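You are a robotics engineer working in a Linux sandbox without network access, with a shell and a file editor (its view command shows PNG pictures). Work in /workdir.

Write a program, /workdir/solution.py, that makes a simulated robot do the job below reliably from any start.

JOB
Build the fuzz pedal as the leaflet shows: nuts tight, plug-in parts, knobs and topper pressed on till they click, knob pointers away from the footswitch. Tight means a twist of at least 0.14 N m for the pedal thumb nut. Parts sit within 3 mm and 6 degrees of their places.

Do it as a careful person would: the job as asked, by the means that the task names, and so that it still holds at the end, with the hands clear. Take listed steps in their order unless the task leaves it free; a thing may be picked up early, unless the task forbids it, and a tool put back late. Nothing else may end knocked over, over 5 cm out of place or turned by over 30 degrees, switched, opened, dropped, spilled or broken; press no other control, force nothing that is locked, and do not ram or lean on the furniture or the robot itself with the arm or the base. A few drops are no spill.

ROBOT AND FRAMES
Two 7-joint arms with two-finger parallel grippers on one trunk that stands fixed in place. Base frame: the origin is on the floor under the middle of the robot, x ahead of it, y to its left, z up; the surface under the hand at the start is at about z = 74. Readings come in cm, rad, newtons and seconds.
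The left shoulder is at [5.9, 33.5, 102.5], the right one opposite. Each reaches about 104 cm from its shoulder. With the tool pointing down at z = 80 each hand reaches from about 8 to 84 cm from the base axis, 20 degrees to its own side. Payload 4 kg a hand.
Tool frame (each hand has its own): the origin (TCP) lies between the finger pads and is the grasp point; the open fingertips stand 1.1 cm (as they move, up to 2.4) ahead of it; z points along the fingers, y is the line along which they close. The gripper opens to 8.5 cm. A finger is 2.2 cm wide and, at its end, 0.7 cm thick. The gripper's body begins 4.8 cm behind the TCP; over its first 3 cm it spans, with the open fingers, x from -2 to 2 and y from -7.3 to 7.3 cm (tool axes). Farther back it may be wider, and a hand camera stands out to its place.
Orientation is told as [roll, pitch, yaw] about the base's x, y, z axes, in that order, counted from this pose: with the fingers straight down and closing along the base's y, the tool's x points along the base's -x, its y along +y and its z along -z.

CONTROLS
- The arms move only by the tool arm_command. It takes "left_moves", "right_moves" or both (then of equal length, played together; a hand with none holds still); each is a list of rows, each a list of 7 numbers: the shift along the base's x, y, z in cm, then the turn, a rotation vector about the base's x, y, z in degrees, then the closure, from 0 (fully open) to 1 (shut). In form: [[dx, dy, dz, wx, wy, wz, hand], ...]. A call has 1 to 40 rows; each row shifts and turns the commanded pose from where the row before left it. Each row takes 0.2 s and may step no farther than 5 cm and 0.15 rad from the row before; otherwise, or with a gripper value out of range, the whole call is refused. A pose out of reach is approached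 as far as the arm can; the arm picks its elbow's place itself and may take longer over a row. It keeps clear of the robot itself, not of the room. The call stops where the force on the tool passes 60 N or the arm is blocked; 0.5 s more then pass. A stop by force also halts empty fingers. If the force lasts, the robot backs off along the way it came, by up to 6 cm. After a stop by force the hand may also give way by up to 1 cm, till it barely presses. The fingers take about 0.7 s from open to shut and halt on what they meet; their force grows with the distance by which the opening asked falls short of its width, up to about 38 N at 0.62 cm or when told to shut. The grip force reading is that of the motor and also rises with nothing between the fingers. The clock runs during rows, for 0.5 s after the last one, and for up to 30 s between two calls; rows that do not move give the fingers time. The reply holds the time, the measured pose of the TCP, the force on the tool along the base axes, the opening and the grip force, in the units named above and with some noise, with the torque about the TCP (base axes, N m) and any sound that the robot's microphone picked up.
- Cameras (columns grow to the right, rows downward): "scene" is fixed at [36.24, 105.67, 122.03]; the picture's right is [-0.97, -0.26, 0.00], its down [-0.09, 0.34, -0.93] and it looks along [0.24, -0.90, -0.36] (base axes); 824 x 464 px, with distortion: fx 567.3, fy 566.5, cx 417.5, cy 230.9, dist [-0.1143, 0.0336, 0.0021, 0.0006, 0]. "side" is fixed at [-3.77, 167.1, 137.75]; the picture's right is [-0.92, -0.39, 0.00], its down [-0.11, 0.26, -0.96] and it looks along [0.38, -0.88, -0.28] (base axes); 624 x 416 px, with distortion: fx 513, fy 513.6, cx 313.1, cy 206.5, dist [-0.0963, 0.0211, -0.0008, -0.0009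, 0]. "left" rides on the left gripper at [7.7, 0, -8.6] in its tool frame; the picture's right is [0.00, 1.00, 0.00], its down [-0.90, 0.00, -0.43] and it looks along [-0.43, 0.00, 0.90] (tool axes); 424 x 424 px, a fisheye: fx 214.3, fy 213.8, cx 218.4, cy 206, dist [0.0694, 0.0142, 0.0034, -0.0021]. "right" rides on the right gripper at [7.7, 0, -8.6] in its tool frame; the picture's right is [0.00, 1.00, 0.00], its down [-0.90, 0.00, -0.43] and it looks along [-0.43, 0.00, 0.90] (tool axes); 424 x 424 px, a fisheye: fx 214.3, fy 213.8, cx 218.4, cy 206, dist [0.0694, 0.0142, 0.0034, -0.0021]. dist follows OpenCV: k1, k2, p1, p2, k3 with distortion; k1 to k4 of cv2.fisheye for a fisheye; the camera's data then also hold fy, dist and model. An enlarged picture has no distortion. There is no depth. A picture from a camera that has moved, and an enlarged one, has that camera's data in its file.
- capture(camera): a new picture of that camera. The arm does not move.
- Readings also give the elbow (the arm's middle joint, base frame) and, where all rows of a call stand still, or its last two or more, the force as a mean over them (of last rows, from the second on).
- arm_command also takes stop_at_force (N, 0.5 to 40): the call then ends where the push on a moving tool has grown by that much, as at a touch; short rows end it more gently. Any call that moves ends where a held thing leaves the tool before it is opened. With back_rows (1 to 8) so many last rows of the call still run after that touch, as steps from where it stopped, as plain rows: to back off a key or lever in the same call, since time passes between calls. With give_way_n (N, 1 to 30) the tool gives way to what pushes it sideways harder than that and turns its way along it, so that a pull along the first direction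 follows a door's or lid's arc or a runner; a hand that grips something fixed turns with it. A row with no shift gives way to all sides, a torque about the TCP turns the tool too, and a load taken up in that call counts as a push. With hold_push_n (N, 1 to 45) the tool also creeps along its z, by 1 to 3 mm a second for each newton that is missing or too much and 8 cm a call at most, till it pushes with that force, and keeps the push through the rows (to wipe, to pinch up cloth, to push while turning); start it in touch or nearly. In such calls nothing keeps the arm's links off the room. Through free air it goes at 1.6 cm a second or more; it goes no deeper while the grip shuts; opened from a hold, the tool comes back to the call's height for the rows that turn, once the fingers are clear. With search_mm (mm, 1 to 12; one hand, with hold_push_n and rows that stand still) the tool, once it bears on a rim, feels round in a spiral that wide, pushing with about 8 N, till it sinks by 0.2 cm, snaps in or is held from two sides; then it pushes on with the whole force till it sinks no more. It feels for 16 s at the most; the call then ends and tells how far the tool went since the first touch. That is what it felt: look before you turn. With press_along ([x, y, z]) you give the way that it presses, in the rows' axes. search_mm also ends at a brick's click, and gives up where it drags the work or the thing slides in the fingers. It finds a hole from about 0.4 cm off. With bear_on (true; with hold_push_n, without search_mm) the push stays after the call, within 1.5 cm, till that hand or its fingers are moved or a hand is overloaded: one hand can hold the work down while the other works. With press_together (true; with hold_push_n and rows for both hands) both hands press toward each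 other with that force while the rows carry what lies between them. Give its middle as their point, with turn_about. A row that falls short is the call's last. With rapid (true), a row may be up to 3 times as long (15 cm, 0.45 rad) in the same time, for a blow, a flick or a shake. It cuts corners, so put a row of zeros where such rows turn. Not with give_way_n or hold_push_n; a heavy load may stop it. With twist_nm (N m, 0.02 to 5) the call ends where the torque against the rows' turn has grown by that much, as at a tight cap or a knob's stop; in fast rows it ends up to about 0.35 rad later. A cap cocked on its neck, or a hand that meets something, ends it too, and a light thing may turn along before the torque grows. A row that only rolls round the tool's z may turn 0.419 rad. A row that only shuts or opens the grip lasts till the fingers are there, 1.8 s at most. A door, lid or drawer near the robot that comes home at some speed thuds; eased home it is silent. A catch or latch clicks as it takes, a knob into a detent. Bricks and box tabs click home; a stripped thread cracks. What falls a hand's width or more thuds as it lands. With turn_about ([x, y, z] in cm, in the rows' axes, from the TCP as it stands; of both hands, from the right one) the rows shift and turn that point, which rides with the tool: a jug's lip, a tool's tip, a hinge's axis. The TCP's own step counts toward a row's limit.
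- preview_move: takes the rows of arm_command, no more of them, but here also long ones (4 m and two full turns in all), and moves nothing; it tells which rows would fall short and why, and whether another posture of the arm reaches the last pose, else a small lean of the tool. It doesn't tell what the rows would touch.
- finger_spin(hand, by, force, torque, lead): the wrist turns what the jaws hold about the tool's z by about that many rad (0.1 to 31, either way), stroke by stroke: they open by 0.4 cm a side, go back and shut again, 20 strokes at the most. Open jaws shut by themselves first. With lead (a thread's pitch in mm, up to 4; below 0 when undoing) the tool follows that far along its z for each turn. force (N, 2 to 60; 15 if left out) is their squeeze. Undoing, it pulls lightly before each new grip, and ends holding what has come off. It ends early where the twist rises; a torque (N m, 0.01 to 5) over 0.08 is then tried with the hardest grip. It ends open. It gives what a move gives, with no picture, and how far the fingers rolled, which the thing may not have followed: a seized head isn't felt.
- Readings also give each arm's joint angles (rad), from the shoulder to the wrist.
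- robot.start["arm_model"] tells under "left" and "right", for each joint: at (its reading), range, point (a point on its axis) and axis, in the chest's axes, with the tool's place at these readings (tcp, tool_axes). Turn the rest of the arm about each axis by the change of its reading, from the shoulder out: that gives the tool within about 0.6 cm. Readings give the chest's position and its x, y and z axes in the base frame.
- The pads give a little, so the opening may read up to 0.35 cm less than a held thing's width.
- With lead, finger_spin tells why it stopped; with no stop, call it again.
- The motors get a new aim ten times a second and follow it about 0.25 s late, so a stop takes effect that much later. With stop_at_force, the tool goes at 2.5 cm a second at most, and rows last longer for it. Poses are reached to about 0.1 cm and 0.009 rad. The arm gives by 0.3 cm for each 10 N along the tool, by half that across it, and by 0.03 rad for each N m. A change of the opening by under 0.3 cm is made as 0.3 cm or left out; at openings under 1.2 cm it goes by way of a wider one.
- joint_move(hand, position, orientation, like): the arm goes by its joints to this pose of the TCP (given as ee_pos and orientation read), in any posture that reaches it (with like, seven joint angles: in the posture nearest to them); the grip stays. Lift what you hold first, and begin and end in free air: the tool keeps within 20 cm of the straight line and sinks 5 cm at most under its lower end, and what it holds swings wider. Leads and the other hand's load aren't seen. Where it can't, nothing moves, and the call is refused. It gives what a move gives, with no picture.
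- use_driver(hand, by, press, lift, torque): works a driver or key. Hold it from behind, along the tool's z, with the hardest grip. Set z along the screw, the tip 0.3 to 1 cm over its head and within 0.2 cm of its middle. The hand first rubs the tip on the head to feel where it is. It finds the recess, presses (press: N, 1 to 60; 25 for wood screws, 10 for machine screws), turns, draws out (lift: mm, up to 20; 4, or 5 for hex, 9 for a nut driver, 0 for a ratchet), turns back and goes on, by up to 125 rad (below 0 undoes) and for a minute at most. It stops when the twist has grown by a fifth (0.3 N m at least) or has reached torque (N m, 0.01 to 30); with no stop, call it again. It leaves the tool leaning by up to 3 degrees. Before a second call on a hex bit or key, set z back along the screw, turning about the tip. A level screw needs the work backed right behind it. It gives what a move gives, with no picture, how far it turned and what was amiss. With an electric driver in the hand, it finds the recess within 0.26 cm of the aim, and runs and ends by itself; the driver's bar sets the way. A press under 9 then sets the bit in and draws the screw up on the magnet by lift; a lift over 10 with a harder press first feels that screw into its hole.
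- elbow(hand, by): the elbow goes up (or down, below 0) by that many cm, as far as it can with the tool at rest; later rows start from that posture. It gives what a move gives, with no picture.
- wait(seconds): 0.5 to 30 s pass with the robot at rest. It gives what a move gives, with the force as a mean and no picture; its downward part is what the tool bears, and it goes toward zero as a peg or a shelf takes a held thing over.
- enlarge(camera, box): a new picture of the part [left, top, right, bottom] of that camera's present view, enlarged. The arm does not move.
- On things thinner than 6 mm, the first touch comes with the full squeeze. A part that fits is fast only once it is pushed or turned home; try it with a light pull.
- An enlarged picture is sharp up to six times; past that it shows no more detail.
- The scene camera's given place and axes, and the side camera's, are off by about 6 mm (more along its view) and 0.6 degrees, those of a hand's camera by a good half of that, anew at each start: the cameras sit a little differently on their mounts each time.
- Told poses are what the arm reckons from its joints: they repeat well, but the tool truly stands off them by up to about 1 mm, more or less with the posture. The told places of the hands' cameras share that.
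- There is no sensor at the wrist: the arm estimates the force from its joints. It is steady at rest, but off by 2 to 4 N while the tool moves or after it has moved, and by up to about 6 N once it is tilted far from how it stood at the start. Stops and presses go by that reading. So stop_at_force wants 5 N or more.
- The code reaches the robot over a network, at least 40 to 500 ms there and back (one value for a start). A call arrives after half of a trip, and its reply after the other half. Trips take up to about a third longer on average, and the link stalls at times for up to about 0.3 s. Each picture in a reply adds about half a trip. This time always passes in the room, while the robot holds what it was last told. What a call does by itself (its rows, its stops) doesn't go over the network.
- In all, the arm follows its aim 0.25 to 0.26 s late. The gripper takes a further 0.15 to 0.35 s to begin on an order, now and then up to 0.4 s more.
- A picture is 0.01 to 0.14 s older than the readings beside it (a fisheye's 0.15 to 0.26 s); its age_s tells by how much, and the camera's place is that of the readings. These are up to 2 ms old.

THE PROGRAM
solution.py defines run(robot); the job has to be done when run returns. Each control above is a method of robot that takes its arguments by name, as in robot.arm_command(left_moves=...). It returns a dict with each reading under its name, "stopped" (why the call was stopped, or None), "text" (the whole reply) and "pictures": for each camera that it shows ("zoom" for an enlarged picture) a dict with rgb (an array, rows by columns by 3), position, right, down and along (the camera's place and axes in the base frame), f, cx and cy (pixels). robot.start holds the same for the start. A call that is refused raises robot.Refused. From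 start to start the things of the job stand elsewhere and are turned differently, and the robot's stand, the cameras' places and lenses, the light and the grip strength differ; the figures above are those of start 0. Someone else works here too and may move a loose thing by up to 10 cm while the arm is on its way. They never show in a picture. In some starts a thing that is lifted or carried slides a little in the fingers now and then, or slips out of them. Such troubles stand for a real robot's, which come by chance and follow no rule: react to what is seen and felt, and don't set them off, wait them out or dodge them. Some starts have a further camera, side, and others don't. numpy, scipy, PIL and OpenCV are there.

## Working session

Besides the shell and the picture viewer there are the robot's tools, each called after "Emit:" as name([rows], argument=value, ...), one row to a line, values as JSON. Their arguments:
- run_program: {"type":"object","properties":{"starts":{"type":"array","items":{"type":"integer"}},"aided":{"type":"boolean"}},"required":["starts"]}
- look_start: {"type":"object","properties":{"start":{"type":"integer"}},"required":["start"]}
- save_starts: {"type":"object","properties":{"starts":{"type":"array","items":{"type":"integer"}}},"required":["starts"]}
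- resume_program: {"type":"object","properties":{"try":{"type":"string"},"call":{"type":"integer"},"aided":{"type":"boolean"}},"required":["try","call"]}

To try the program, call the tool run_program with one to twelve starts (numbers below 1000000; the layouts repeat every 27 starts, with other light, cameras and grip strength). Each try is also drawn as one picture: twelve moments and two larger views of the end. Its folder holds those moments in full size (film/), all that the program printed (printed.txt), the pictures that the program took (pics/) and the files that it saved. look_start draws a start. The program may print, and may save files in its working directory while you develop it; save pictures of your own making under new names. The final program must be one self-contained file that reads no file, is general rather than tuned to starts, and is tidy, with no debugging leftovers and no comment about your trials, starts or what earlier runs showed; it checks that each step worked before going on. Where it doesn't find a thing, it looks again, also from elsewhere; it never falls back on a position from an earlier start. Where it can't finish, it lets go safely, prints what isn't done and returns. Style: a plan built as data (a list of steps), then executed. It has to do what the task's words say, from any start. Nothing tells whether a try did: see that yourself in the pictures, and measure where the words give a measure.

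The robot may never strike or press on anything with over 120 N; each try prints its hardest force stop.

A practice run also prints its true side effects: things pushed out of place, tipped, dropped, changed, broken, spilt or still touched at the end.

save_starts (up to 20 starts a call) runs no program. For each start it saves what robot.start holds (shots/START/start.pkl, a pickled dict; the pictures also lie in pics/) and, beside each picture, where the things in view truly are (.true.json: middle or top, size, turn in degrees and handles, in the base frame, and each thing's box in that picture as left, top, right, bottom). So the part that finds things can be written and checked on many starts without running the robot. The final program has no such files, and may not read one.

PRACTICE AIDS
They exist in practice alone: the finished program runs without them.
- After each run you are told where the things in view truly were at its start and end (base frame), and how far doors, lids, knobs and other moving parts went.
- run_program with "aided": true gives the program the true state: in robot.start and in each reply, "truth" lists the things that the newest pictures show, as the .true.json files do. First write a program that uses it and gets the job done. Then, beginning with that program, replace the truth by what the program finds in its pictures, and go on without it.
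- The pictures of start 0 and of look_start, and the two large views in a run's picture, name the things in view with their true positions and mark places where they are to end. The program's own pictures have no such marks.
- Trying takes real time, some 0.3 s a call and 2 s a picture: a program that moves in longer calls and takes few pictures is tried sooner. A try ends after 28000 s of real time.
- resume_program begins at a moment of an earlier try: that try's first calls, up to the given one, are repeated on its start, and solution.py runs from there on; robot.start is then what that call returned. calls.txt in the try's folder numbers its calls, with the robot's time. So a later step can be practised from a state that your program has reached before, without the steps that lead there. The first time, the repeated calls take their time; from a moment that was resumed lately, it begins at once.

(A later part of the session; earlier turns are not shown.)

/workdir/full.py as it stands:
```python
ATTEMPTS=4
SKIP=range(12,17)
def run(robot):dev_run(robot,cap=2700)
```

Emit:
run_program(starts=[2,4,6,7,8,9,10,11,12,13], aided=true)

```text
start 2: the program ran to its end; ended at 1333 s after 656 calls; force stops 0; side effects: fz knob1 is still touched; picture: runs/024_start2/film.png
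truly, at the start (base frame, cm): pedal base middle [72.5, -2.5, 78.3], turned -90.0 degrees; board spacer middle [62.5, 30.3, 75.7], turned -176.0 degrees; board spacer middle [74.5, 41.9, 74.6], turned 172.0 degrees; board spacer middle [57.5, 24.9, 75.7], turned -90.0 degrees; board spacer middle [61.6, 0.0, 75.7], turned -127.0 degrees; fuzz circuit board middle [74.0, 14.5, 78.3], turned -90.0 degrees; block battery middle [52.5, -27.0, 75.8], turned -135.0 degrees; pedal wall frame middle [74.4, -27.3, 77.1], turned 91.0 degrees; pedal face plate middle [74.0, 30.5, 77.3], turned -90.0 degrees; germanium transistor middle [60.8, 15.8, 75.6], turned 20.0 degrees; germanium transistor middle [59.0, 11.7, 75.6], turned 111.0 degrees; clipping module middle [56.3, -7.0, 75.7], turned -179.0 degrees; pedal thumb nut middle [59.5, 7.8, 75.7], turned 85.0 degrees; pedal thumb nut middle [65.2, -13.4, 75.7], turned 112.0 degrees; pedal thumb nut middle [55.9, 20.5, 75.7], turned -157.0 degrees; pedal thumb nut middle [62.0, 21.0, 75.7], turned 127.0 degrees
truly, at the end (base frame, cm): pedal base middle [72.4, -2.4, 78.3], turned -89.0 degrees; board spacer middle [79.5, -7.3, 76.8], turned 170.0 degrees; board spacer middle [65.5, -7.5, 76.8], turned 178.0 degrees; board spacer middle [65.3, 2.5, 76.8], turned 32.0 degrees; board spacer middle [79.3, 2.8, 76.8], turned -155.0 degrees; fuzz circuit board middle [72.3, -2.3, 79.7], turned -89.0 degrees; block battery middle [69.8, -2.3, 78.6], turned -88.0 degrees; pedal wall frame middle [72.4, -2.3, 78.2], turned 91.0 degrees; pedal face plate middle [72.3, -2.4, 81.4], turned -89.0 degrees; germanium transistor middle [73.0, -6.5, 78.6], turned -118.0 degrees; germanium transistor middle [72.8, 1.9, 78.6], turned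 77.0 degrees; clipping module middle [72.9, -2.4, 78.6], turned 91.0 degrees; pedal thumb nut middle [59.5, 7.8, 75.7], turned 85.0 degrees; pedal thumb nut middle [65.2, -13.4, 75.7], turned 112.0 degrees; pedal thumb nut middle [55.9, 20.5, 75.7], turned -157.0 degrees; pedal thumb nut middle [62.0, 21.0, 75.7], turned 127.0 degrees
Trying to lay the spacer: the spacer is no longer where it was.
Trying to press the transistor: the transistor does not find its way in.
Trying to press the black knob: the black knob does not find its way in.
TIME CAP

start 4: the program ran to its end; ended at 1345 s after 636 calls; force stops 0; side effects: fz knob1 is still touched; picture: runs/024_start4/film.png
truly, at the start (base frame, cm): pedal base middle [72.5, 2.5, 78.3], turned -90.0 degrees; board spacer middle [63.2, 35.8, 75.7], turned 135.0 degrees; board spacer middle [63.7, 48.7, 74.6], turned -109.0 degrees; board spacer middle [59.1, 30.6, 75.7], turned 175.0 degrees; board spacer middle [62.6, 15.2, 75.7], turned 50.0 degrees; fuzz circuit board middle [74.0, 19.5, 78.3], turned -90.0 degrees; block battery middle [76.7, -28.6, 75.9], turned -98.0 degrees; pedal wall frame middle [73.5, -15.0, 77.1], turned -90.0 degrees; pedal face plate middle [74.0, 35.5, 77.3], turned -90.0 degrees; germanium transistor middle [58.6, -3.3, 75.6], turned -47.0 degrees; germanium transistor middle [53.0, 6.8, 75.6], turned -51.0 degrees; clipping module middle [51.9, -7.8, 74.7], turned 89.0 degrees; pedal thumb nut middle [63.2, 21.2, 75.7], turned 35.0 degrees; pedal thumb nut middle [57.3, 4.2, 75.7], turned 7.0 degrees; pedal thumb nut middle [53.1, 0.8, 75.7], turned 44.0 degrees; pedal thumb nut middle [57.3, 8.7, 75.7], turned -144.0 degrees
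truly, at the end (base frame, cm): pedal base middle [72.1, 2.2, 78.3], turned -92.0 degrees; board spacer middle [65.3, 7.4, 76.8], turned 29.0 degrees; board spacer middle [65.0, -2.6, 76.8], turned 79.0 degrees; board spacer middle [79.0, -3.0, 76.8], turned 127.0 degrees; board spacer middle [79.3, 7.0, 76.8], turned 121.0 degrees; fuzz circuit board middle [72.0, 2.1, 79.7], turned -92.0 degrees; block battery middle [69.5, 2.3, 78.5], turned -92.0 degrees; pedal wall frame middle [72.1, 2.2, 78.2], turned -92.0 degrees; pedal face plate middle [72.0, 2.2, 81.4], turned -92.0 degrees; germanium transistor middle [72.8, 6.3, 78.5], turned 73.0 degrees; germanium transistor middle [72.5, -2.1, 78.5], turned -103.0 degrees; clipping module middle [72.7, 2.2, 78.6], turned 88.0 degrees; pedal thumb nut middle [63.2, 21.2, 75.7], turned 35.0 degrees; pedal thumb nut middle [57.3, 4.2, 75.7], turned 7.0 degrees; pedal thumb nut middle [53.1, 0.8, 75.7], turned 44.0 degrees; pedal thumb nut middle [57.3, 8.7, 75.7], turned -144.0 degrees
Trying to press the black knob: there is no way to take hold of the black knob.
Trying to press the black knob: there is no way to take hold of the black knob.
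Trying to press the black knob: there is no way to take hold of the black knob.
Trying to press the black knob: there is no way to take hold of the black knob.
FAILED 18 press the black knob
Trying to press the teal knob: the teal knob does not find its way in.
Trying to press the teal knob: the teal knob does not find its way in.
TIME CAP

start 6: the program ran to its end; ended at 1536 s after 800 calls; force stops 0; side effects: fz knob2 is still touched; picture: runs/024_start6/film.png
truly, at the start (base frame, cm): pedal base middle [72.5, -12.5, 78.3], turned -90.0 degrees; board spacer middle [68.5, 36.0, 74.6], turned 179.0 degrees; board spacer middle [57.6, 29.7, 74.6], turned 110.0 degrees; board spacer middle [61.1, 15.0, 75.7], turned -54.0 degrees; board spacer middle [57.8, -6.4, 75.7], turned 91.0 degrees; fuzz circuit board middle [74.0, 4.5, 78.3], turned -90.0 degrees; block battery middle [57.8, -39.5, 75.9], turned -90.0 degrees; pedal wall frame middle [73.5, -30.0, 77.1], turned -90.0 degrees; pedal face plate middle [74.0, 20.5, 77.3], turned -90.0 degrees; germanium transistor middle [58.9, -17.3, 75.6], turned 98.0 degrees; clipping module middle [56.9, -33.6, 75.9], turned 0.0 degrees; pedal thumb nut middle [54.1, 8.9, 75.7], turned -46.0 degrees; pedal thumb nut middle [57.6, -10.4, 75.7], turned 96.0 degrees; pedal thumb nut middle [50.9, -18.7, 75.0], turned -95.0 degrees; pedal thumb nut middle [53.6, -4.1, 75.7], turned 16.0 degrees; pedal knob middle [84.4, -18.2, 76.0], turned -57.0 degrees
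truly, at the end (base frame, cm): pedal base middle [72.5, -12.5, 78.3], turned -90.0 degrees; board spacer middle [65.5, -17.5, 76.8], turned -155.0 degrees; board spacer middle [65.6, -7.4, 76.8], turned -14.0 degrees; board spacer middle [79.6, -7.5, 76.8], turned 118.0 degrees; fuzz circuit board middle [72.5, -12.4, 79.7], turned -90.0 degrees; block battery middle [69.9, -12.5, 78.5], turned -90.0 degrees; pedal wall frame middle [72.5, -12.4, 78.2], turned -90.0 degrees; pedal face plate middle [72.6, -12.5, 81.4], turned -90.0 degrees; clipping module middle [73.1, -12.4, 78.6], turned 90.0 degrees; pedal thumb nut middle [54.1, 8.9, 75.7], turned -46.0 degrees; pedal thumb nut middle [57.6, -10.4, 75.7], turned 96.0 degrees; pedal thumb nut middle [50.9, -18.7, 75.0], turned -95.0 degrees; pedal thumb nut middle [53.6, -4.1, 75.7], turned 16.0 degrees; pedal knob middle [76.1, -9.1, 81.6], turned -92.0 degrees; pedal knob middle [76.1, -12.5, 81.6], turned -91.0 degrees; pedal knob middle [76.0, -15.8, 81.7], turned -91.0 degrees
Trying to press the teal knob: the teal knob is no longer where it was.
Trying to press the teal knob: the teal knob is no longer where it was.
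Trying to press the teal knob: the teal knob is no longer where it was.
TIME CAP

start 7: the program ran to its end; ended at 1473 s after 671 calls; force stops 0; side effects: none; picture: runs/024_start7/film.png
truly, at the start (base frame, cm): pedal base middle [72.5, -2.5, 78.3], turned -90.0 degrees; board spacer middle [74.7, 43.7, 74.6], turned 22.0 degrees; board spacer middle [64.8, 44.1, 74.6], turned 57.0 degrees; board spacer middle [60.1, 26.1, 75.7], turned -64.0 degrees; board spacer middle [61.7, 16.6, 75.7], turned -70.0 degrees; fuzz circuit board middle [74.0, 14.5, 78.3], turned -90.0 degrees; block battery middle [51.3, -26.7, 75.3], turned -90.0 degrees; pedal wall frame middle [73.5, -20.0, 77.1], turned -90.0 degrees; pedal face plate middle [74.0, 30.5, 77.3], turned -90.0 degrees; germanium transistor middle [61.6, -5.5, 75.6], turned -45.0 degrees; germanium transistor middle [55.9, -7.8, 75.6], turned 123.0 degrees; clipping module middle [54.2, 7.4, 75.7], turned 54.0 degrees; pedal thumb nut middle [52.0, 23.8, 74.8], turned 63.0 degrees; pedal thumb nut middle [61.3, -14.2, 75.7], turned -9.0 degrees; pedal thumb nut middle [51.9, -0.8, 75.0], turned 88.0 degrees; pedal thumb nut middle [58.9, 4.6, 75.7], turned -6.0 degrees
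truly, at the end (base frame, cm): pedal base middle [72.5, -2.5, 78.3], turned -90.0 degrees; board spacer middle [65.5, 2.5, 76.8], turned -141.0 degrees; board spacer middle [65.5, -7.5, 76.8], turned -57.0 degrees; board spacer middle [79.6, -7.5, 76.8], turned -83.0 degrees; board spacer middle [79.6, 2.5, 76.8], turned -135.0 degrees; fuzz circuit board middle [72.6, -2.4, 79.7], turned -90.0 degrees; block battery middle [69.9, -2.4, 78.5], turned 91.0 degrees; pedal wall frame middle [72.5, -2.5, 78.2], turned -90.0 degrees; pedal face plate middle [72.4, -2.5, 81.4], turned -90.0 degrees; germanium transistor middle [73.2, -6.6, 78.6], turned -89.0 degrees; clipping module middle [73.2, -2.4, 78.6], turned 90.0 degrees; pedal thumb nut middle [52.0, 23.8, 74.8], turned 63.0 degrees; pedal thumb nut middle [61.3, -14.2, 75.7], turned -9.0 degrees; pedal thumb nut middle [51.9, -0.8, 75.0], turned 88.0 degrees; pedal thumb nut middle [58.9, 4.6, 75.7], turned -6.0 degrees; pedal knob middle [76.1, 1.0, 81.6], turned -89.0 degrees
Trying to press the transistor: the transistor is no longer where it was.
Trying to press the red knob: the red knob does not find its way in.
TIME CAP

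start 8: the program ran to its end; ended at 1104 s after 562 calls; force stops 0; side effects: none; picture: runs/024_start8/film.png
truly, at the start (base frame, cm): pedal base middle [72.5, -7.5, 78.3], turned -90.0 degrees; board spacer middle [60.9, 26.0, 75.7], turned 53.0 degrees; board spacer middle [67.2, 39.9, 74.6], turned -101.0 degrees; board spacer middle [53.3, 20.6, 75.7], turned 15.0 degrees; board spacer middle [51.6, -7.4, 74.6], turned 89.0 degrees; fuzz circuit board middle [74.0, 9.5, 78.3], turned -90.0 degrees; block battery middle [56.4, -31.1, 75.9], turned -6.0 degrees; pedal wall frame middle [73.5, -25.0, 77.1], turned -90.0 degrees; pedal face plate middle [74.0, 25.5, 77.3], turned -90.0 degrees; germanium transistor middle [52.3, -1.1, 74.8], turned -177.0 degrees; germanium transistor middle [61.3, -14.7, 75.6], turned -171.0 degrees; clipping module middle [51.5, -23.8, 75.1], turned 122.0 degrees; pedal thumb nut middle [54.8, 16.0, 75.7], turned 148.0 degrees; pedal thumb nut middle [57.2, 11.6, 75.7], turned 117.0 degrees; pedal thumb nut middle [53.6, -15.9, 75.7], turned 40.0 degrees; pedal thumb nut middle [61.2, -9.4, 75.7], turned 171.0 degrees
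truly, at the end (base frame, cm): pedal base middle [72.5, -7.5, 78.3], turned -90.0 degrees; board spacer middle [65.6, -2.5, 76.8], turned 63.0 degrees; board spacer middle [65.6, -12.5, 76.8], turned -178.0 degrees; board spacer middle [79.6, -12.5, 76.8], turned 57.0 degrees; board spacer middle [79.5, -2.5, 76.8], turned -97.0 degrees; fuzz circuit board middle [72.5, -7.6, 79.7], turned -90.0 degrees; block battery middle [69.9, -7.5, 78.5], turned -90.0 degrees; pedal wall frame middle [72.5, -7.6, 78.2], turned -90.0 degrees; pedal face plate middle [72.5, -7.5, 81.4], turned -90.0 degrees; germanium transistor middle [73.1, -11.8, 78.5], turned -148.0 degrees; germanium transistor middle [73.1, -3.4, 78.5], turned -180.0 degrees; clipping module middle [73.1, -7.5, 78.6], turned 90.0 degrees; pedal thumb nut middle [54.8, 16.0, 75.7], turned 148.0 degrees; pedal thumb nut middle [57.2, 11.6, 75.7], turned 117.0 degrees; pedal thumb nut middle [53.6, -15.9, 75.7], turned 40.0 degrees; pedal thumb nut middle [61.2, -9.4, 75.7], turned 171.0 degrees
built

start 9: the program ran to its end; ended at 1069 s after 556 calls; force stops 0; side effects: none; picture: runs/024_start9/film.png
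truly, at the start (base frame, cm): pedal base middle [72.5, -7.5, 78.3], turned -90.0 degrees; board spacer middle [71.2, 41.2, 74.6], turned 22.0 degrees; board spacer middle [73.6, 37.4, 74.6], turned 158.0 degrees; board spacer middle [53.6, 23.1, 75.7], turned -152.0 degrees; board spacer middle [61.1, -11.4, 75.7], turned -122.0 degrees; fuzz circuit board middle [74.0, 9.5, 78.3], turned -90.0 degrees; block battery middle [56.1, -31.0, 75.9], turned -91.0 degrees; pedal wall frame middle [73.5, -25.0, 77.1], turned -90.0 degrees; pedal face plate middle [74.0, 25.5, 77.3], turned -90.0 degrees; germanium transistor middle [75.7, -39.0, 75.6], turned 84.0 degrees; clipping module middle [52.2, -11.9, 75.2], turned -180.0 degrees; pedal thumb nut middle [57.2, 0.0, 75.7], turned 1.0 degrees; pedal thumb nut middle [60.4, -22.0, 75.7], turned -9.0 degrees; pedal thumb nut middle [52.0, 2.2, 74.8], turned 62.0 degrees; pedal thumb nut middle [56.4, -4.6, 75.7], turned 108.0 degrees; pedal knob middle [88.7, -34.7, 74.9], turned 166.0 degrees
truly, at the end (base frame, cm): pedal base middle [72.6, -7.5, 78.3], turned -90.0 degrees; board spacer middle [65.6, -12.5, 76.8], turned -69.0 degrees; board spacer middle [65.6, -2.5, 76.8], turned 175.0 degrees; board spacer middle [79.6, -12.5, 76.8], turned -145.0 degrees; board spacer middle [79.6, -2.5, 76.8], turned -124.0 degrees; fuzz circuit board middle [72.6, -7.5, 79.7], turned -90.0 degrees; block battery middle [70.1, -7.5, 78.6], turned -90.0 degrees; pedal wall frame middle [72.6, -7.5, 78.2], turned -90.0 degrees; pedal face plate middle [72.5, -7.6, 81.4], turned -90.0 degrees; germanium transistor middle [73.2, -11.7, 78.6], turned -104.0 degrees; clipping module middle [73.2, -7.6, 78.6], turned 91.0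 degrees; pedal thumb nut middle [57.2, 0.0, 75.7], turned 1.0 degrees; pedal thumb nut middle [60.4, -22.0, 75.7], turned -9.0 degrees; pedal thumb nut middle [52.0, 2.2, 74.8], turned 62.0 degrees; pedal thumb nut middle [56.4, -4.6, 75.7], turned 108.0 degrees; pedal knob middle [76.2, -4.1, 81.6], turned -92.0 degrees
built

start 10: the program ran to its end; ended at 1833 s after 907 calls; force stops 0; side effects: none; picture: runs/024_start10/film.png
truly, at the start (base frame, cm): pedal base middle [72.5, -7.5, 78.3], turned -90.0 degrees; board spacer middle [57.2, 41.1, 74.6], turned 12.0 degrees; board spacer middle [54.1, 30.1, 75.7], turned -146.0 degrees; board spacer middle [53.6, 21.8, 75.7], turned -30.0 degrees; board spacer middle [61.2, -1.4, 75.7], turned -18.0 degrees; fuzz circuit board middle [74.0, 9.5, 78.3], turned -90.0 degrees; block battery middle [53.2, -22.9, 75.9], turned 75.0 degrees; pedal wall frame middle [76.3, -26.2, 77.1], turned 100.0 degrees; pedal face plate middle [74.0, 25.5, 77.3], turned -90.0 degrees; germanium transistor middle [61.2, -14.3, 75.6], turned 4.0 degrees; germanium transistor middle [60.7, -18.6, 75.6], turned 106.0 degrees; clipping module middle [52.2, -7.7, 75.3], turned -126.0 degrees; pedal thumb nut middle [62.2, 7.0, 75.7], turned -154.0 degrees; pedal thumb nut middle [56.7, 7.5, 75.7], turned -61.0 degrees; pedal thumb nut middle [57.8, 16.5, 75.7], turned 47.0 degrees; pedal thumb nut middle [54.3, -29.0, 75.7], turned 50.0 degrees
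truly, at the end (base frame, cm): pedal base middle [72.2, -7.4, 78.3], turned -90.0 degrees; board spacer middle [65.2, -12.5, 76.8], turned -1.0 degrees; board spacer middle [65.2, -2.4, 76.8], turned -83.0 degrees; board spacer middle [79.2, -12.5, 76.8], turned 9.0 degrees; board spacer middle [79.2, -2.5, 76.8], turned 52.0 degrees; fuzz circuit board middle [61.3, 14.0, 78.8], turned 15.0 degrees; block battery middle [53.2, -22.9, 75.9], turned 75.0 degrees; pedal wall frame middle [76.3, -26.2, 77.1], turned 100.0 degrees; pedal face plate middle [74.1, 25.5, 77.3], turned -89.0 degrees; germanium transistor middle [61.3, -14.3, 75.6], turned 4.0 degrees; germanium transistor middle [60.7, -18.6, 75.6], turned 106.0 degrees; clipping module middle [56.5, 18.7, 76.1], turned 62.0 degrees; pedal thumb nut middle [63.4, 6.8, 75.8], turned -152.0 degrees; pedal thumb nut middle [56.7, 7.5, 75.7], turned -61.0 degrees; pedal thumb nut middle [57.8, 16.5, 75.7], turned 47.0 degrees; pedal thumb nut middle [54.3, -29.0, 75.7], turned 50.0 degrees
Trying to lay the spacer: the left hand was stopped on its way: stopped in row 9 (left hand): the held thing left the tool; the commanded pose is now the measured one.
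Trying to press the module: the module does not sit in its seat.
Trying to press the module: the module did not stay where it was set down.
Trying to press the module: no module is to be seen.
TIME CAP

start 11: the program ran to its end; ended at 2067 s after 799 calls; force stops 0; side effects: none; picture: runs/024_start11/film.png
truly, at the start (base frame, cm): pedal base middle [72.5, -2.5, 78.3], turned -90.0 degrees; board spacer middle [54.8, 43.7, 74.6], turned 82.0 degrees; board spacer middle [67.1, 44.9, 74.6], turned 141.0 degrees; board spacer middle [52.0, 29.0, 74.6], turned -95.0 degrees; board spacer middle [55.4, 10.8, 75.7], turned -18.0 degrees; fuzz circuit board middle [74.0, 14.5, 78.3], turned -90.0 degrees; block battery middle [52.2, -10.3, 75.7], turned -62.0 degrees; pedal wall frame middle [73.5, -20.0, 77.1], turned -90.0 degrees; pedal face plate middle [74.0, 30.5, 77.3], turned -90.0 degrees; germanium transistor middle [56.2, 6.5, 75.6], turned 152.0 degrees; germanium transistor middle [61.9, -6.7, 75.6], turned 118.0 degrees; clipping module middle [51.2, -6.1, 74.6], turned 115.0 degrees; pedal thumb nut middle [62.8, 7.1, 75.7], turned 42.0 degrees; pedal thumb nut middle [50.2, -20.5, 74.6], turned -9.0 degrees; pedal thumb nut middle [53.1, 3.2, 75.7], turned -82.0 degrees; pedal thumb nut middle [60.9, -0.6, 75.7], turned 146.0 degrees
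truly, at the end (base frame, cm): pedal base middle [72.5, -2.5, 78.3], turned -90.0 degrees; board spacer middle [65.5, -7.5, 76.8], turned -77.0 degrees; board spacer middle [65.5, 2.4, 76.8], turned -72.0 degrees; board spacer middle [79.5, -7.5, 76.8], turned -5.0 degrees; board spacer middle [79.4, 2.4, 76.8], turned 26.0 degrees; fuzz circuit board middle [72.5, -2.6, 79.7], turned -90.0 degrees; block battery middle [52.1, -10.6, 75.7], turned -63.0 degrees; pedal wall frame middle [73.5, -20.0, 77.1], turned -90.0 degrees; pedal face plate middle [74.0, 30.5, 77.3], turned -90.0 degrees; germanium transistor middle [56.2, 6.5, 75.6], turned 122.0 degrees; germanium transistor middle [61.9, -6.6, 75.6], turned 89.0 degrees; clipping module middle [58.7, 22.3, 75.7], turned 61.0 degrees; pedal thumb nut middle [62.8, 7.1, 75.7], turned 42.0 degrees; pedal thumb nut middle [50.2, -20.5, 74.6], turned -9.0 degrees; pedal thumb nut middle [53.1, 3.2, 75.7], turned -82.0 degrees; pedal thumb nut middle [60.9, -0.6, 75.7], turned 146.0 degrees
TIME CAP

start 12: the program ran to its end; ended at 1199 s after 641 calls; force stops 0; side effects: fz knob0 is still touched; picture: runs/024_start12/film.png
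truly, at the start (base frame, cm): pedal base middle [72.5, -7.5, 78.3], turned -90.0 degrees; board spacer middle [53.3, 33.7, 74.6], turned 104.0 degrees; board spacer middle [63.3, 34.0, 74.6], turned -76.0 degrees; board spacer middle [52.0, 19.6, 74.6], turned 4.0 degrees; board spacer middle [58.2, 5.3, 75.7], turned 148.0 degrees; fuzz circuit board middle [74.0, 9.5, 78.3], turned -90.0 degrees; block battery middle [53.2, -19.5, 75.9], turned -91.0 degrees; pedal wall frame middle [73.5, -25.0, 77.1], turned -90.0 degrees; pedal face plate middle [74.0, 25.5, 77.3], turned -90.0 degrees; germanium transistor middle [53.3, -25.4, 75.6], turned 150.0 degrees; clipping module middle [78.1, -41.6, 75.7], turned 168.0 degrees; pedal thumb nut middle [62.3, 12.4, 75.7], turned -151.0 degrees; pedal thumb nut middle [62.9, 1.7, 75.7], turned -79.0 degrees; pedal thumb nut middle [57.9, 10.4, 75.7], turned 138.0 degrees; pedal thumb nut middle [50.3, -12.8, 74.6], turned -70.0 degrees; pedal knob middle [86.8, -36.7, 74.9], turned 129.0 degrees
truly, at the end (base frame, cm): pedal base middle [72.2, -7.5, 78.3], turned -89.0 degrees; board spacer middle [65.4, -12.7, 76.8], turned -60.0 degrees; board spacer middle [65.2, -2.6, 76.8], turned 118.0 degrees; board spacer middle [79.4, -12.4, 76.8], turned 12.0 degrees; board spacer middle [79.2, -2.4, 76.8], turned 51.0 degrees; fuzz circuit board middle [72.2, -7.6, 79.7], turned -89.0 degrees; block battery middle [69.7, -7.6, 78.6], turned -89.0 degrees; pedal wall frame middle [72.2, -7.6, 78.2], turned -89.0 degrees; pedal face plate middle [72.1, -7.6, 81.4], turned -89.0 degrees; germanium transistor middle [72.7, -3.4, 78.6], turned -174.0 degrees; clipping module middle [72.8, -7.6, 78.6], turned 90.0 degrees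; pedal thumb nut middle [62.3, 12.4, 75.7], turned -151.0 degrees; pedal thumb nut middle [62.9, 1.7, 75.7], turned -79.0 degrees; pedal thumb nut middle [57.9, 10.4, 75.7], turned 138.0 degrees; pedal thumb nut middle [50.3, -12.8, 74.6], turned -70.0 degrees; pedal knob middle [75.7, -4.1, 81.7], turned -88.0 degrees
Trying to press the black knob: the black knob does not find its way in.
Trying to press the black knob: the black knob does not find its way in.
Trying to press the black knob: the black knob does not find its way in.
TIME CAP

start 13: the program ran to its end; ended at 1803 s after 927 calls; force stops 0; side effects: fz knob0 is still touched; picture: runs/024_start13/film.png
truly, at the start (base frame, cm): pedal base middle [72.5, -12.5, 78.3], turned -90.0 degrees; board spacer middle [60.6, 39.2, 74.6], turned -35.0 degrees; board spacer middle [57.7, 32.1, 74.6], turned 86.0 degrees; board spacer middle [57.5, 14.9, 75.7], turned -90.0 degrees; board spacer middle [60.8, -7.8, 75.7], turned -16.0 degrees; fuzz circuit board middle [74.0, 4.5, 78.3], turned -90.0 degrees; block battery middle [50.3, -35.5, 75.3], turned 80.0 degrees; pedal wall frame middle [73.5, -30.0, 77.1], turned -90.0 degrees; pedal face plate middle [74.0, 20.5, 77.3], turned -90.0 degrees; germanium transistor middle [61.7, 1.9, 75.6], turned -10.0 degrees; germanium transistor middle [60.3, -16.0, 75.6], turned 110.0 degrees; clipping module middle [59.3, -22.8, 75.9], turned 75.0 degrees; pedal thumb nut middle [53.6, -8.5, 75.7], turned -73.0 degrees; pedal thumb nut middle [54.6, 0.2, 75.7], turned 7.0 degrees; pedal thumb nut middle [54.0, -22.8, 75.7], turned -16.0 degrees; pedal thumb nut middle [56.0, -16.7, 75.7], turned 95.0 degrees
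truly, at the end (base frame, cm): pedal base middle [72.4, -12.5, 78.3], turned -90.0 degrees; board spacer middle [65.4, -17.5, 76.8], turned -136.0 degrees; board spacer middle [65.5, -7.5, 76.8], turned 96.0 degrees; board spacer middle [79.4, -17.5, 76.8], turned -134.0 degrees; board spacer middle [79.5, -7.5, 76.8], turned 50.0 degrees; fuzz circuit board middle [72.5, -12.6, 79.7], turned -90.0 degrees; block battery middle [70.0, -12.6, 78.6], turned 90.0 degrees; pedal wall frame middle [72.5, -12.7, 78.2], turned -90.0 degrees; pedal face plate middle [72.5, -12.6, 81.4], turned -90.0 degrees; clipping module middle [73.1, -12.6, 78.6], turned 90.0 degrees; pedal thumb nut middle [53.6, -8.5, 75.7], turned -73.0 degrees; pedal thumb nut middle [54.6, 0.2, 75.7], turned 7.0 degrees; pedal thumb nut middle [54.0, -22.8, 75.7], turned -16.0 degrees; pedal thumb nut middle [56.0, -16.7, 75.7], turned 95.0 degrees; pedal knob middle [76.0, -9.2, 83.0], turned -91.0 degrees; pedal knob middle [68.2, -49.2, 74.9], turned 5.0 degrees
TIME CAP
```

```bash
cd /workdir && ls && wc -l src/*.py rec.py full.py && cat mem.txt | tail -20 && for k in 2 4 6 7; do echo "#### $k"; grep -E '^(==|!!|STATE)' runs/024_start$k/dev.txt | cut -c1-200 | tail -40; done
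```

```text
anch.pkl
build.py
d1.py
d2.py
dv.py
e1.py
e2.py
e3.py
e4.py
e5.py
explib.py
full.py
fv.py
g.py
kin.py
lib.py
m1.py
m2.py
m3.py
m4.py
m5.py
mem.txt
mk.py
mkres.py
mounts.pkl
mx.py
off.py
pics
r1.py
r2.py
rec.py
rect.py
ref.pkl
runs
shots
solution.py
src
start0
t1.py
t10.py
t11.py
t12.py
t13.py
t14.py
t15.py
t16.py
t17.py
t18.py
t19.py
t2.py
t20.py
t21.py
t22.py
t23.py
t24.py
t25.py
t26.py
t3.py
t4.py
t5.py
t6.py
t7.py
t8.py
t9.py
tile.py
tl.py
truth.py
    97 src/p00_head.py
   145 src/p10_shapes.py
   166 src/p15_models.py
   177 src/p20_fit.py
   109 src/p22_recognise.py
   118 src/p24_survey.py
   237 src/p30_hands.py
   248 src/p40_bench.py
   275 src/p50_grasps.py
   160 src/p60_handler.py
   361 src/p70_builder.py
   117 rec.py
     3 full.py
  2213 total
02:30:19
Mem:            3984         395        3600          13         224        3588
  RSS %CPU CMD
19840  0.2 /process_api --firecracker-init --addr 0.0.0.0:2024 --max-ws-buffer-size 32768 --block-lo
02:31:19
Mem:            3984         373        3626          13         216        3611
  RSS %CPU CMD
15336  0.2 /process_api --firecracker-init --addr 0.0.0.0:2024 --max-ws-buffer-size 32768 --block-lo
02:32:19
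Mem:            3984         382        3070          13         773        3602
  RSS %CPU CMD
13564  0.2 /process_api --firecracker-init --addr 0.0.0.0:2024 --max-ws-buffer-size 32768 --block-lo
 5256  0.0 bash /dev/fd/3
#### 2
== step 0 get ready
STATE 1 call 14 real 22 cpu 1
== step 1 lay the spacer
STATE S138 call 138 real 398 cpu 58
STATE 2 call 155 real 441 cpu 61
== step 2 lay the spacer
!! Trying to lay the spacer: the spacer is no longer where it was.
STATE S193 call 193 real 539 cpu 73
STATE 3 call 213 real 586 cpu 76
== step 3 lay the spacer
STATE 4 call 232 real 640 cpu 78
== step 4 lay the spacer
STATE 5 call 250 real 694 cpu 80
== step 5 lay the circuit board
STATE 6 call 270 real 765 cpu 82
== step 6 press the module
STATE 7 call 294 real 881 cpu 84
== step 7 press the transistor
STATE 8 call 335 real 1035 cpu 95
== step 8 press the transistor
!! Trying to press the transistor: the transistor does not find its way in.
STATE 9 call 425 real 1569 cpu 112
== step 9 lay the battery
STATE 10 call 447 real 1634 cpu 114
== step 10 lay the wall frame
STATE 11 call 469 real 1697 cpu 116
== step 11 lay the face plate
STATE 12 call 490 real 1785 cpu 117
== step 17 press the topper
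STATE 18 call 516 real 1915 cpu 119
== step 18 press the black knob
!! Trying to press the black knob: the black knob does not find its way in.
STATE 19 call 632 real 2577 cpu 139
== step 19 press the teal knob
!! TIME CAP
#### 4
STATE 1 call 14 real 25 cpu 1
== step 1 lay the spacer
STATE S138 call 138 real 378 cpu 56
STATE 2 call 158 real 436 cpu 58
== step 2 lay the spacer
STATE 3 call 178 real 501 cpu 61
== step 3 lay the spacer
STATE 4 call 200 real 572 cpu 64
== step 4 lay the spacer
STATE 5 call 218 real 626 cpu 66
== step 5 lay the circuit board
STATE 6 call 238 real 713 cpu 68
== step 6 press the module
STATE 7 call 280 real 918 cpu 84
== step 7 press the transistor
STATE 8 call 303 real 1042 cpu 91
== step 8 press the transistor
STATE 9 call 346 real 1220 cpu 102
== step 9 lay the battery
STATE 10 call 365 real 1281 cpu 104
== step 10 lay the wall frame
STATE 11 call 384 real 1349 cpu 106
== step 11 lay the face plate
STATE 12 call 403 real 1412 cpu 108
== step 17 press the topper
STATE 18 call 426 real 1508 cpu 110
== step 18 press the black knob
!! Trying to press the black knob: there is no way to take hold of the black knob.
STATE S454 call 454 real 1569 cpu 119
!! Trying to press the black knob: there is no way to take hold of the black knob.
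STATE S482 call 482 real 1636 cpu 128
!! Trying to press the black knob: there is no way to take hold of the black knob.
STATE S510 call 510 real 1703 cpu 138
!! Trying to press the black knob: there is no way to take hold of the black knob.
STATE 19 call 510 real 1705 cpu 139
!! FAILED 18 press the black knob
== step 19 press the teal knob
!! Trying to press the teal knob: the teal knob does not find its way in.
!! Trying to press the teal knob: the teal knob does not find its way in.
!! TIME CAP
#### 6
== step 0 get ready
STATE 1 call 14 real 22 cpu 1
== step 1 lay the spacer
STATE S351 call 351 real 1005 cpu 191
STATE 2 call 370 real 1049 cpu 194
== step 2 lay the spacer
STATE 3 call 390 real 1092 cpu 196
== step 3 lay the spacer
STATE 4 call 411 real 1138 cpu 199
== step 4 lay the spacer
STATE 5 call 430 real 1182 cpu 202
== step 5 lay the circuit board
STATE 6 call 449 real 1232 cpu 203
== step 6 press the module
STATE 7 call 511 real 1662 cpu 221
== step 7 press the transistor
STATE 8 call 551 real 1809 cpu 231
== step 8 press the transistor
STATE 9 call 576 real 1922 cpu 237
== step 9 lay the battery
STATE 10 call 599 real 1980 cpu 239
== step 10 lay the wall frame
STATE 11 call 622 real 2059 cpu 240
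== step 11 lay the face plate
STATE 12 call 644 real 2118 cpu 242
== step 17 press the topper
STATE 18 call 667 real 2198 cpu 244
== step 18 press the black knob
STATE 19 call 689 real 2259 cpu 245
== step 19 press the teal knob
!! Trying to press the teal knob: the teal knob is no longer where it was.
!! Trying to press the teal knob: the teal knob is no longer where it was.
!! Trying to press the teal knob: the teal knob is no longer where it was.
STATE 20 call 776 real 2554 cpu 282
== step 20 press the red knob
!! TIME CAP
#### 7
== step 0 get ready
STATE 1 call 14 real 25 cpu 1
== step 1 lay the spacer
STATE S141 call 141 real 495 cpu 93
STATE 2 call 161 real 547 cpu 96
== step 2 lay the spacer
STATE 3 call 182 real 618 cpu 99
== step 3 lay the spacer
STATE 4 call 204 real 695 cpu 101
== step 4 lay the spacer
STATE 5 call 226 real 779 cpu 104
== step 5 lay the circuit board
STATE 6 call 249 real 860 cpu 105
== step 6 press the module
STATE 7 call 292 real 1043 cpu 119
== step 7 press the transistor
STATE 8 call 334 real 1202 cpu 130
== step 8 press the transistor
!! Trying to press the transistor: the transistor is no longer where it was.
STATE S388 call 388 real 1357 cpu 155
STATE 9 call 413 real 1502 cpu 164
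== step 9 lay the battery
STATE 10 call 454 real 1647 cpu 180
== step 10 lay the wall frame
STATE 11 call 475 real 1711 cpu 181
== step 11 lay the face plate
STATE 12 call 497 real 1771 cpu 183
== step 17 press the topper
STATE 18 call 522 real 1870 cpu 185
== step 18 press the black knob
STATE 19 call 573 real 2142 cpu 196
== step 19 press the teal knob
STATE 20 call 596 real 2216 cpu 198
== step 20 press the red knob
!! Trying to press the red knob: the red knob does not find its way in.
!! TIME CAP
```

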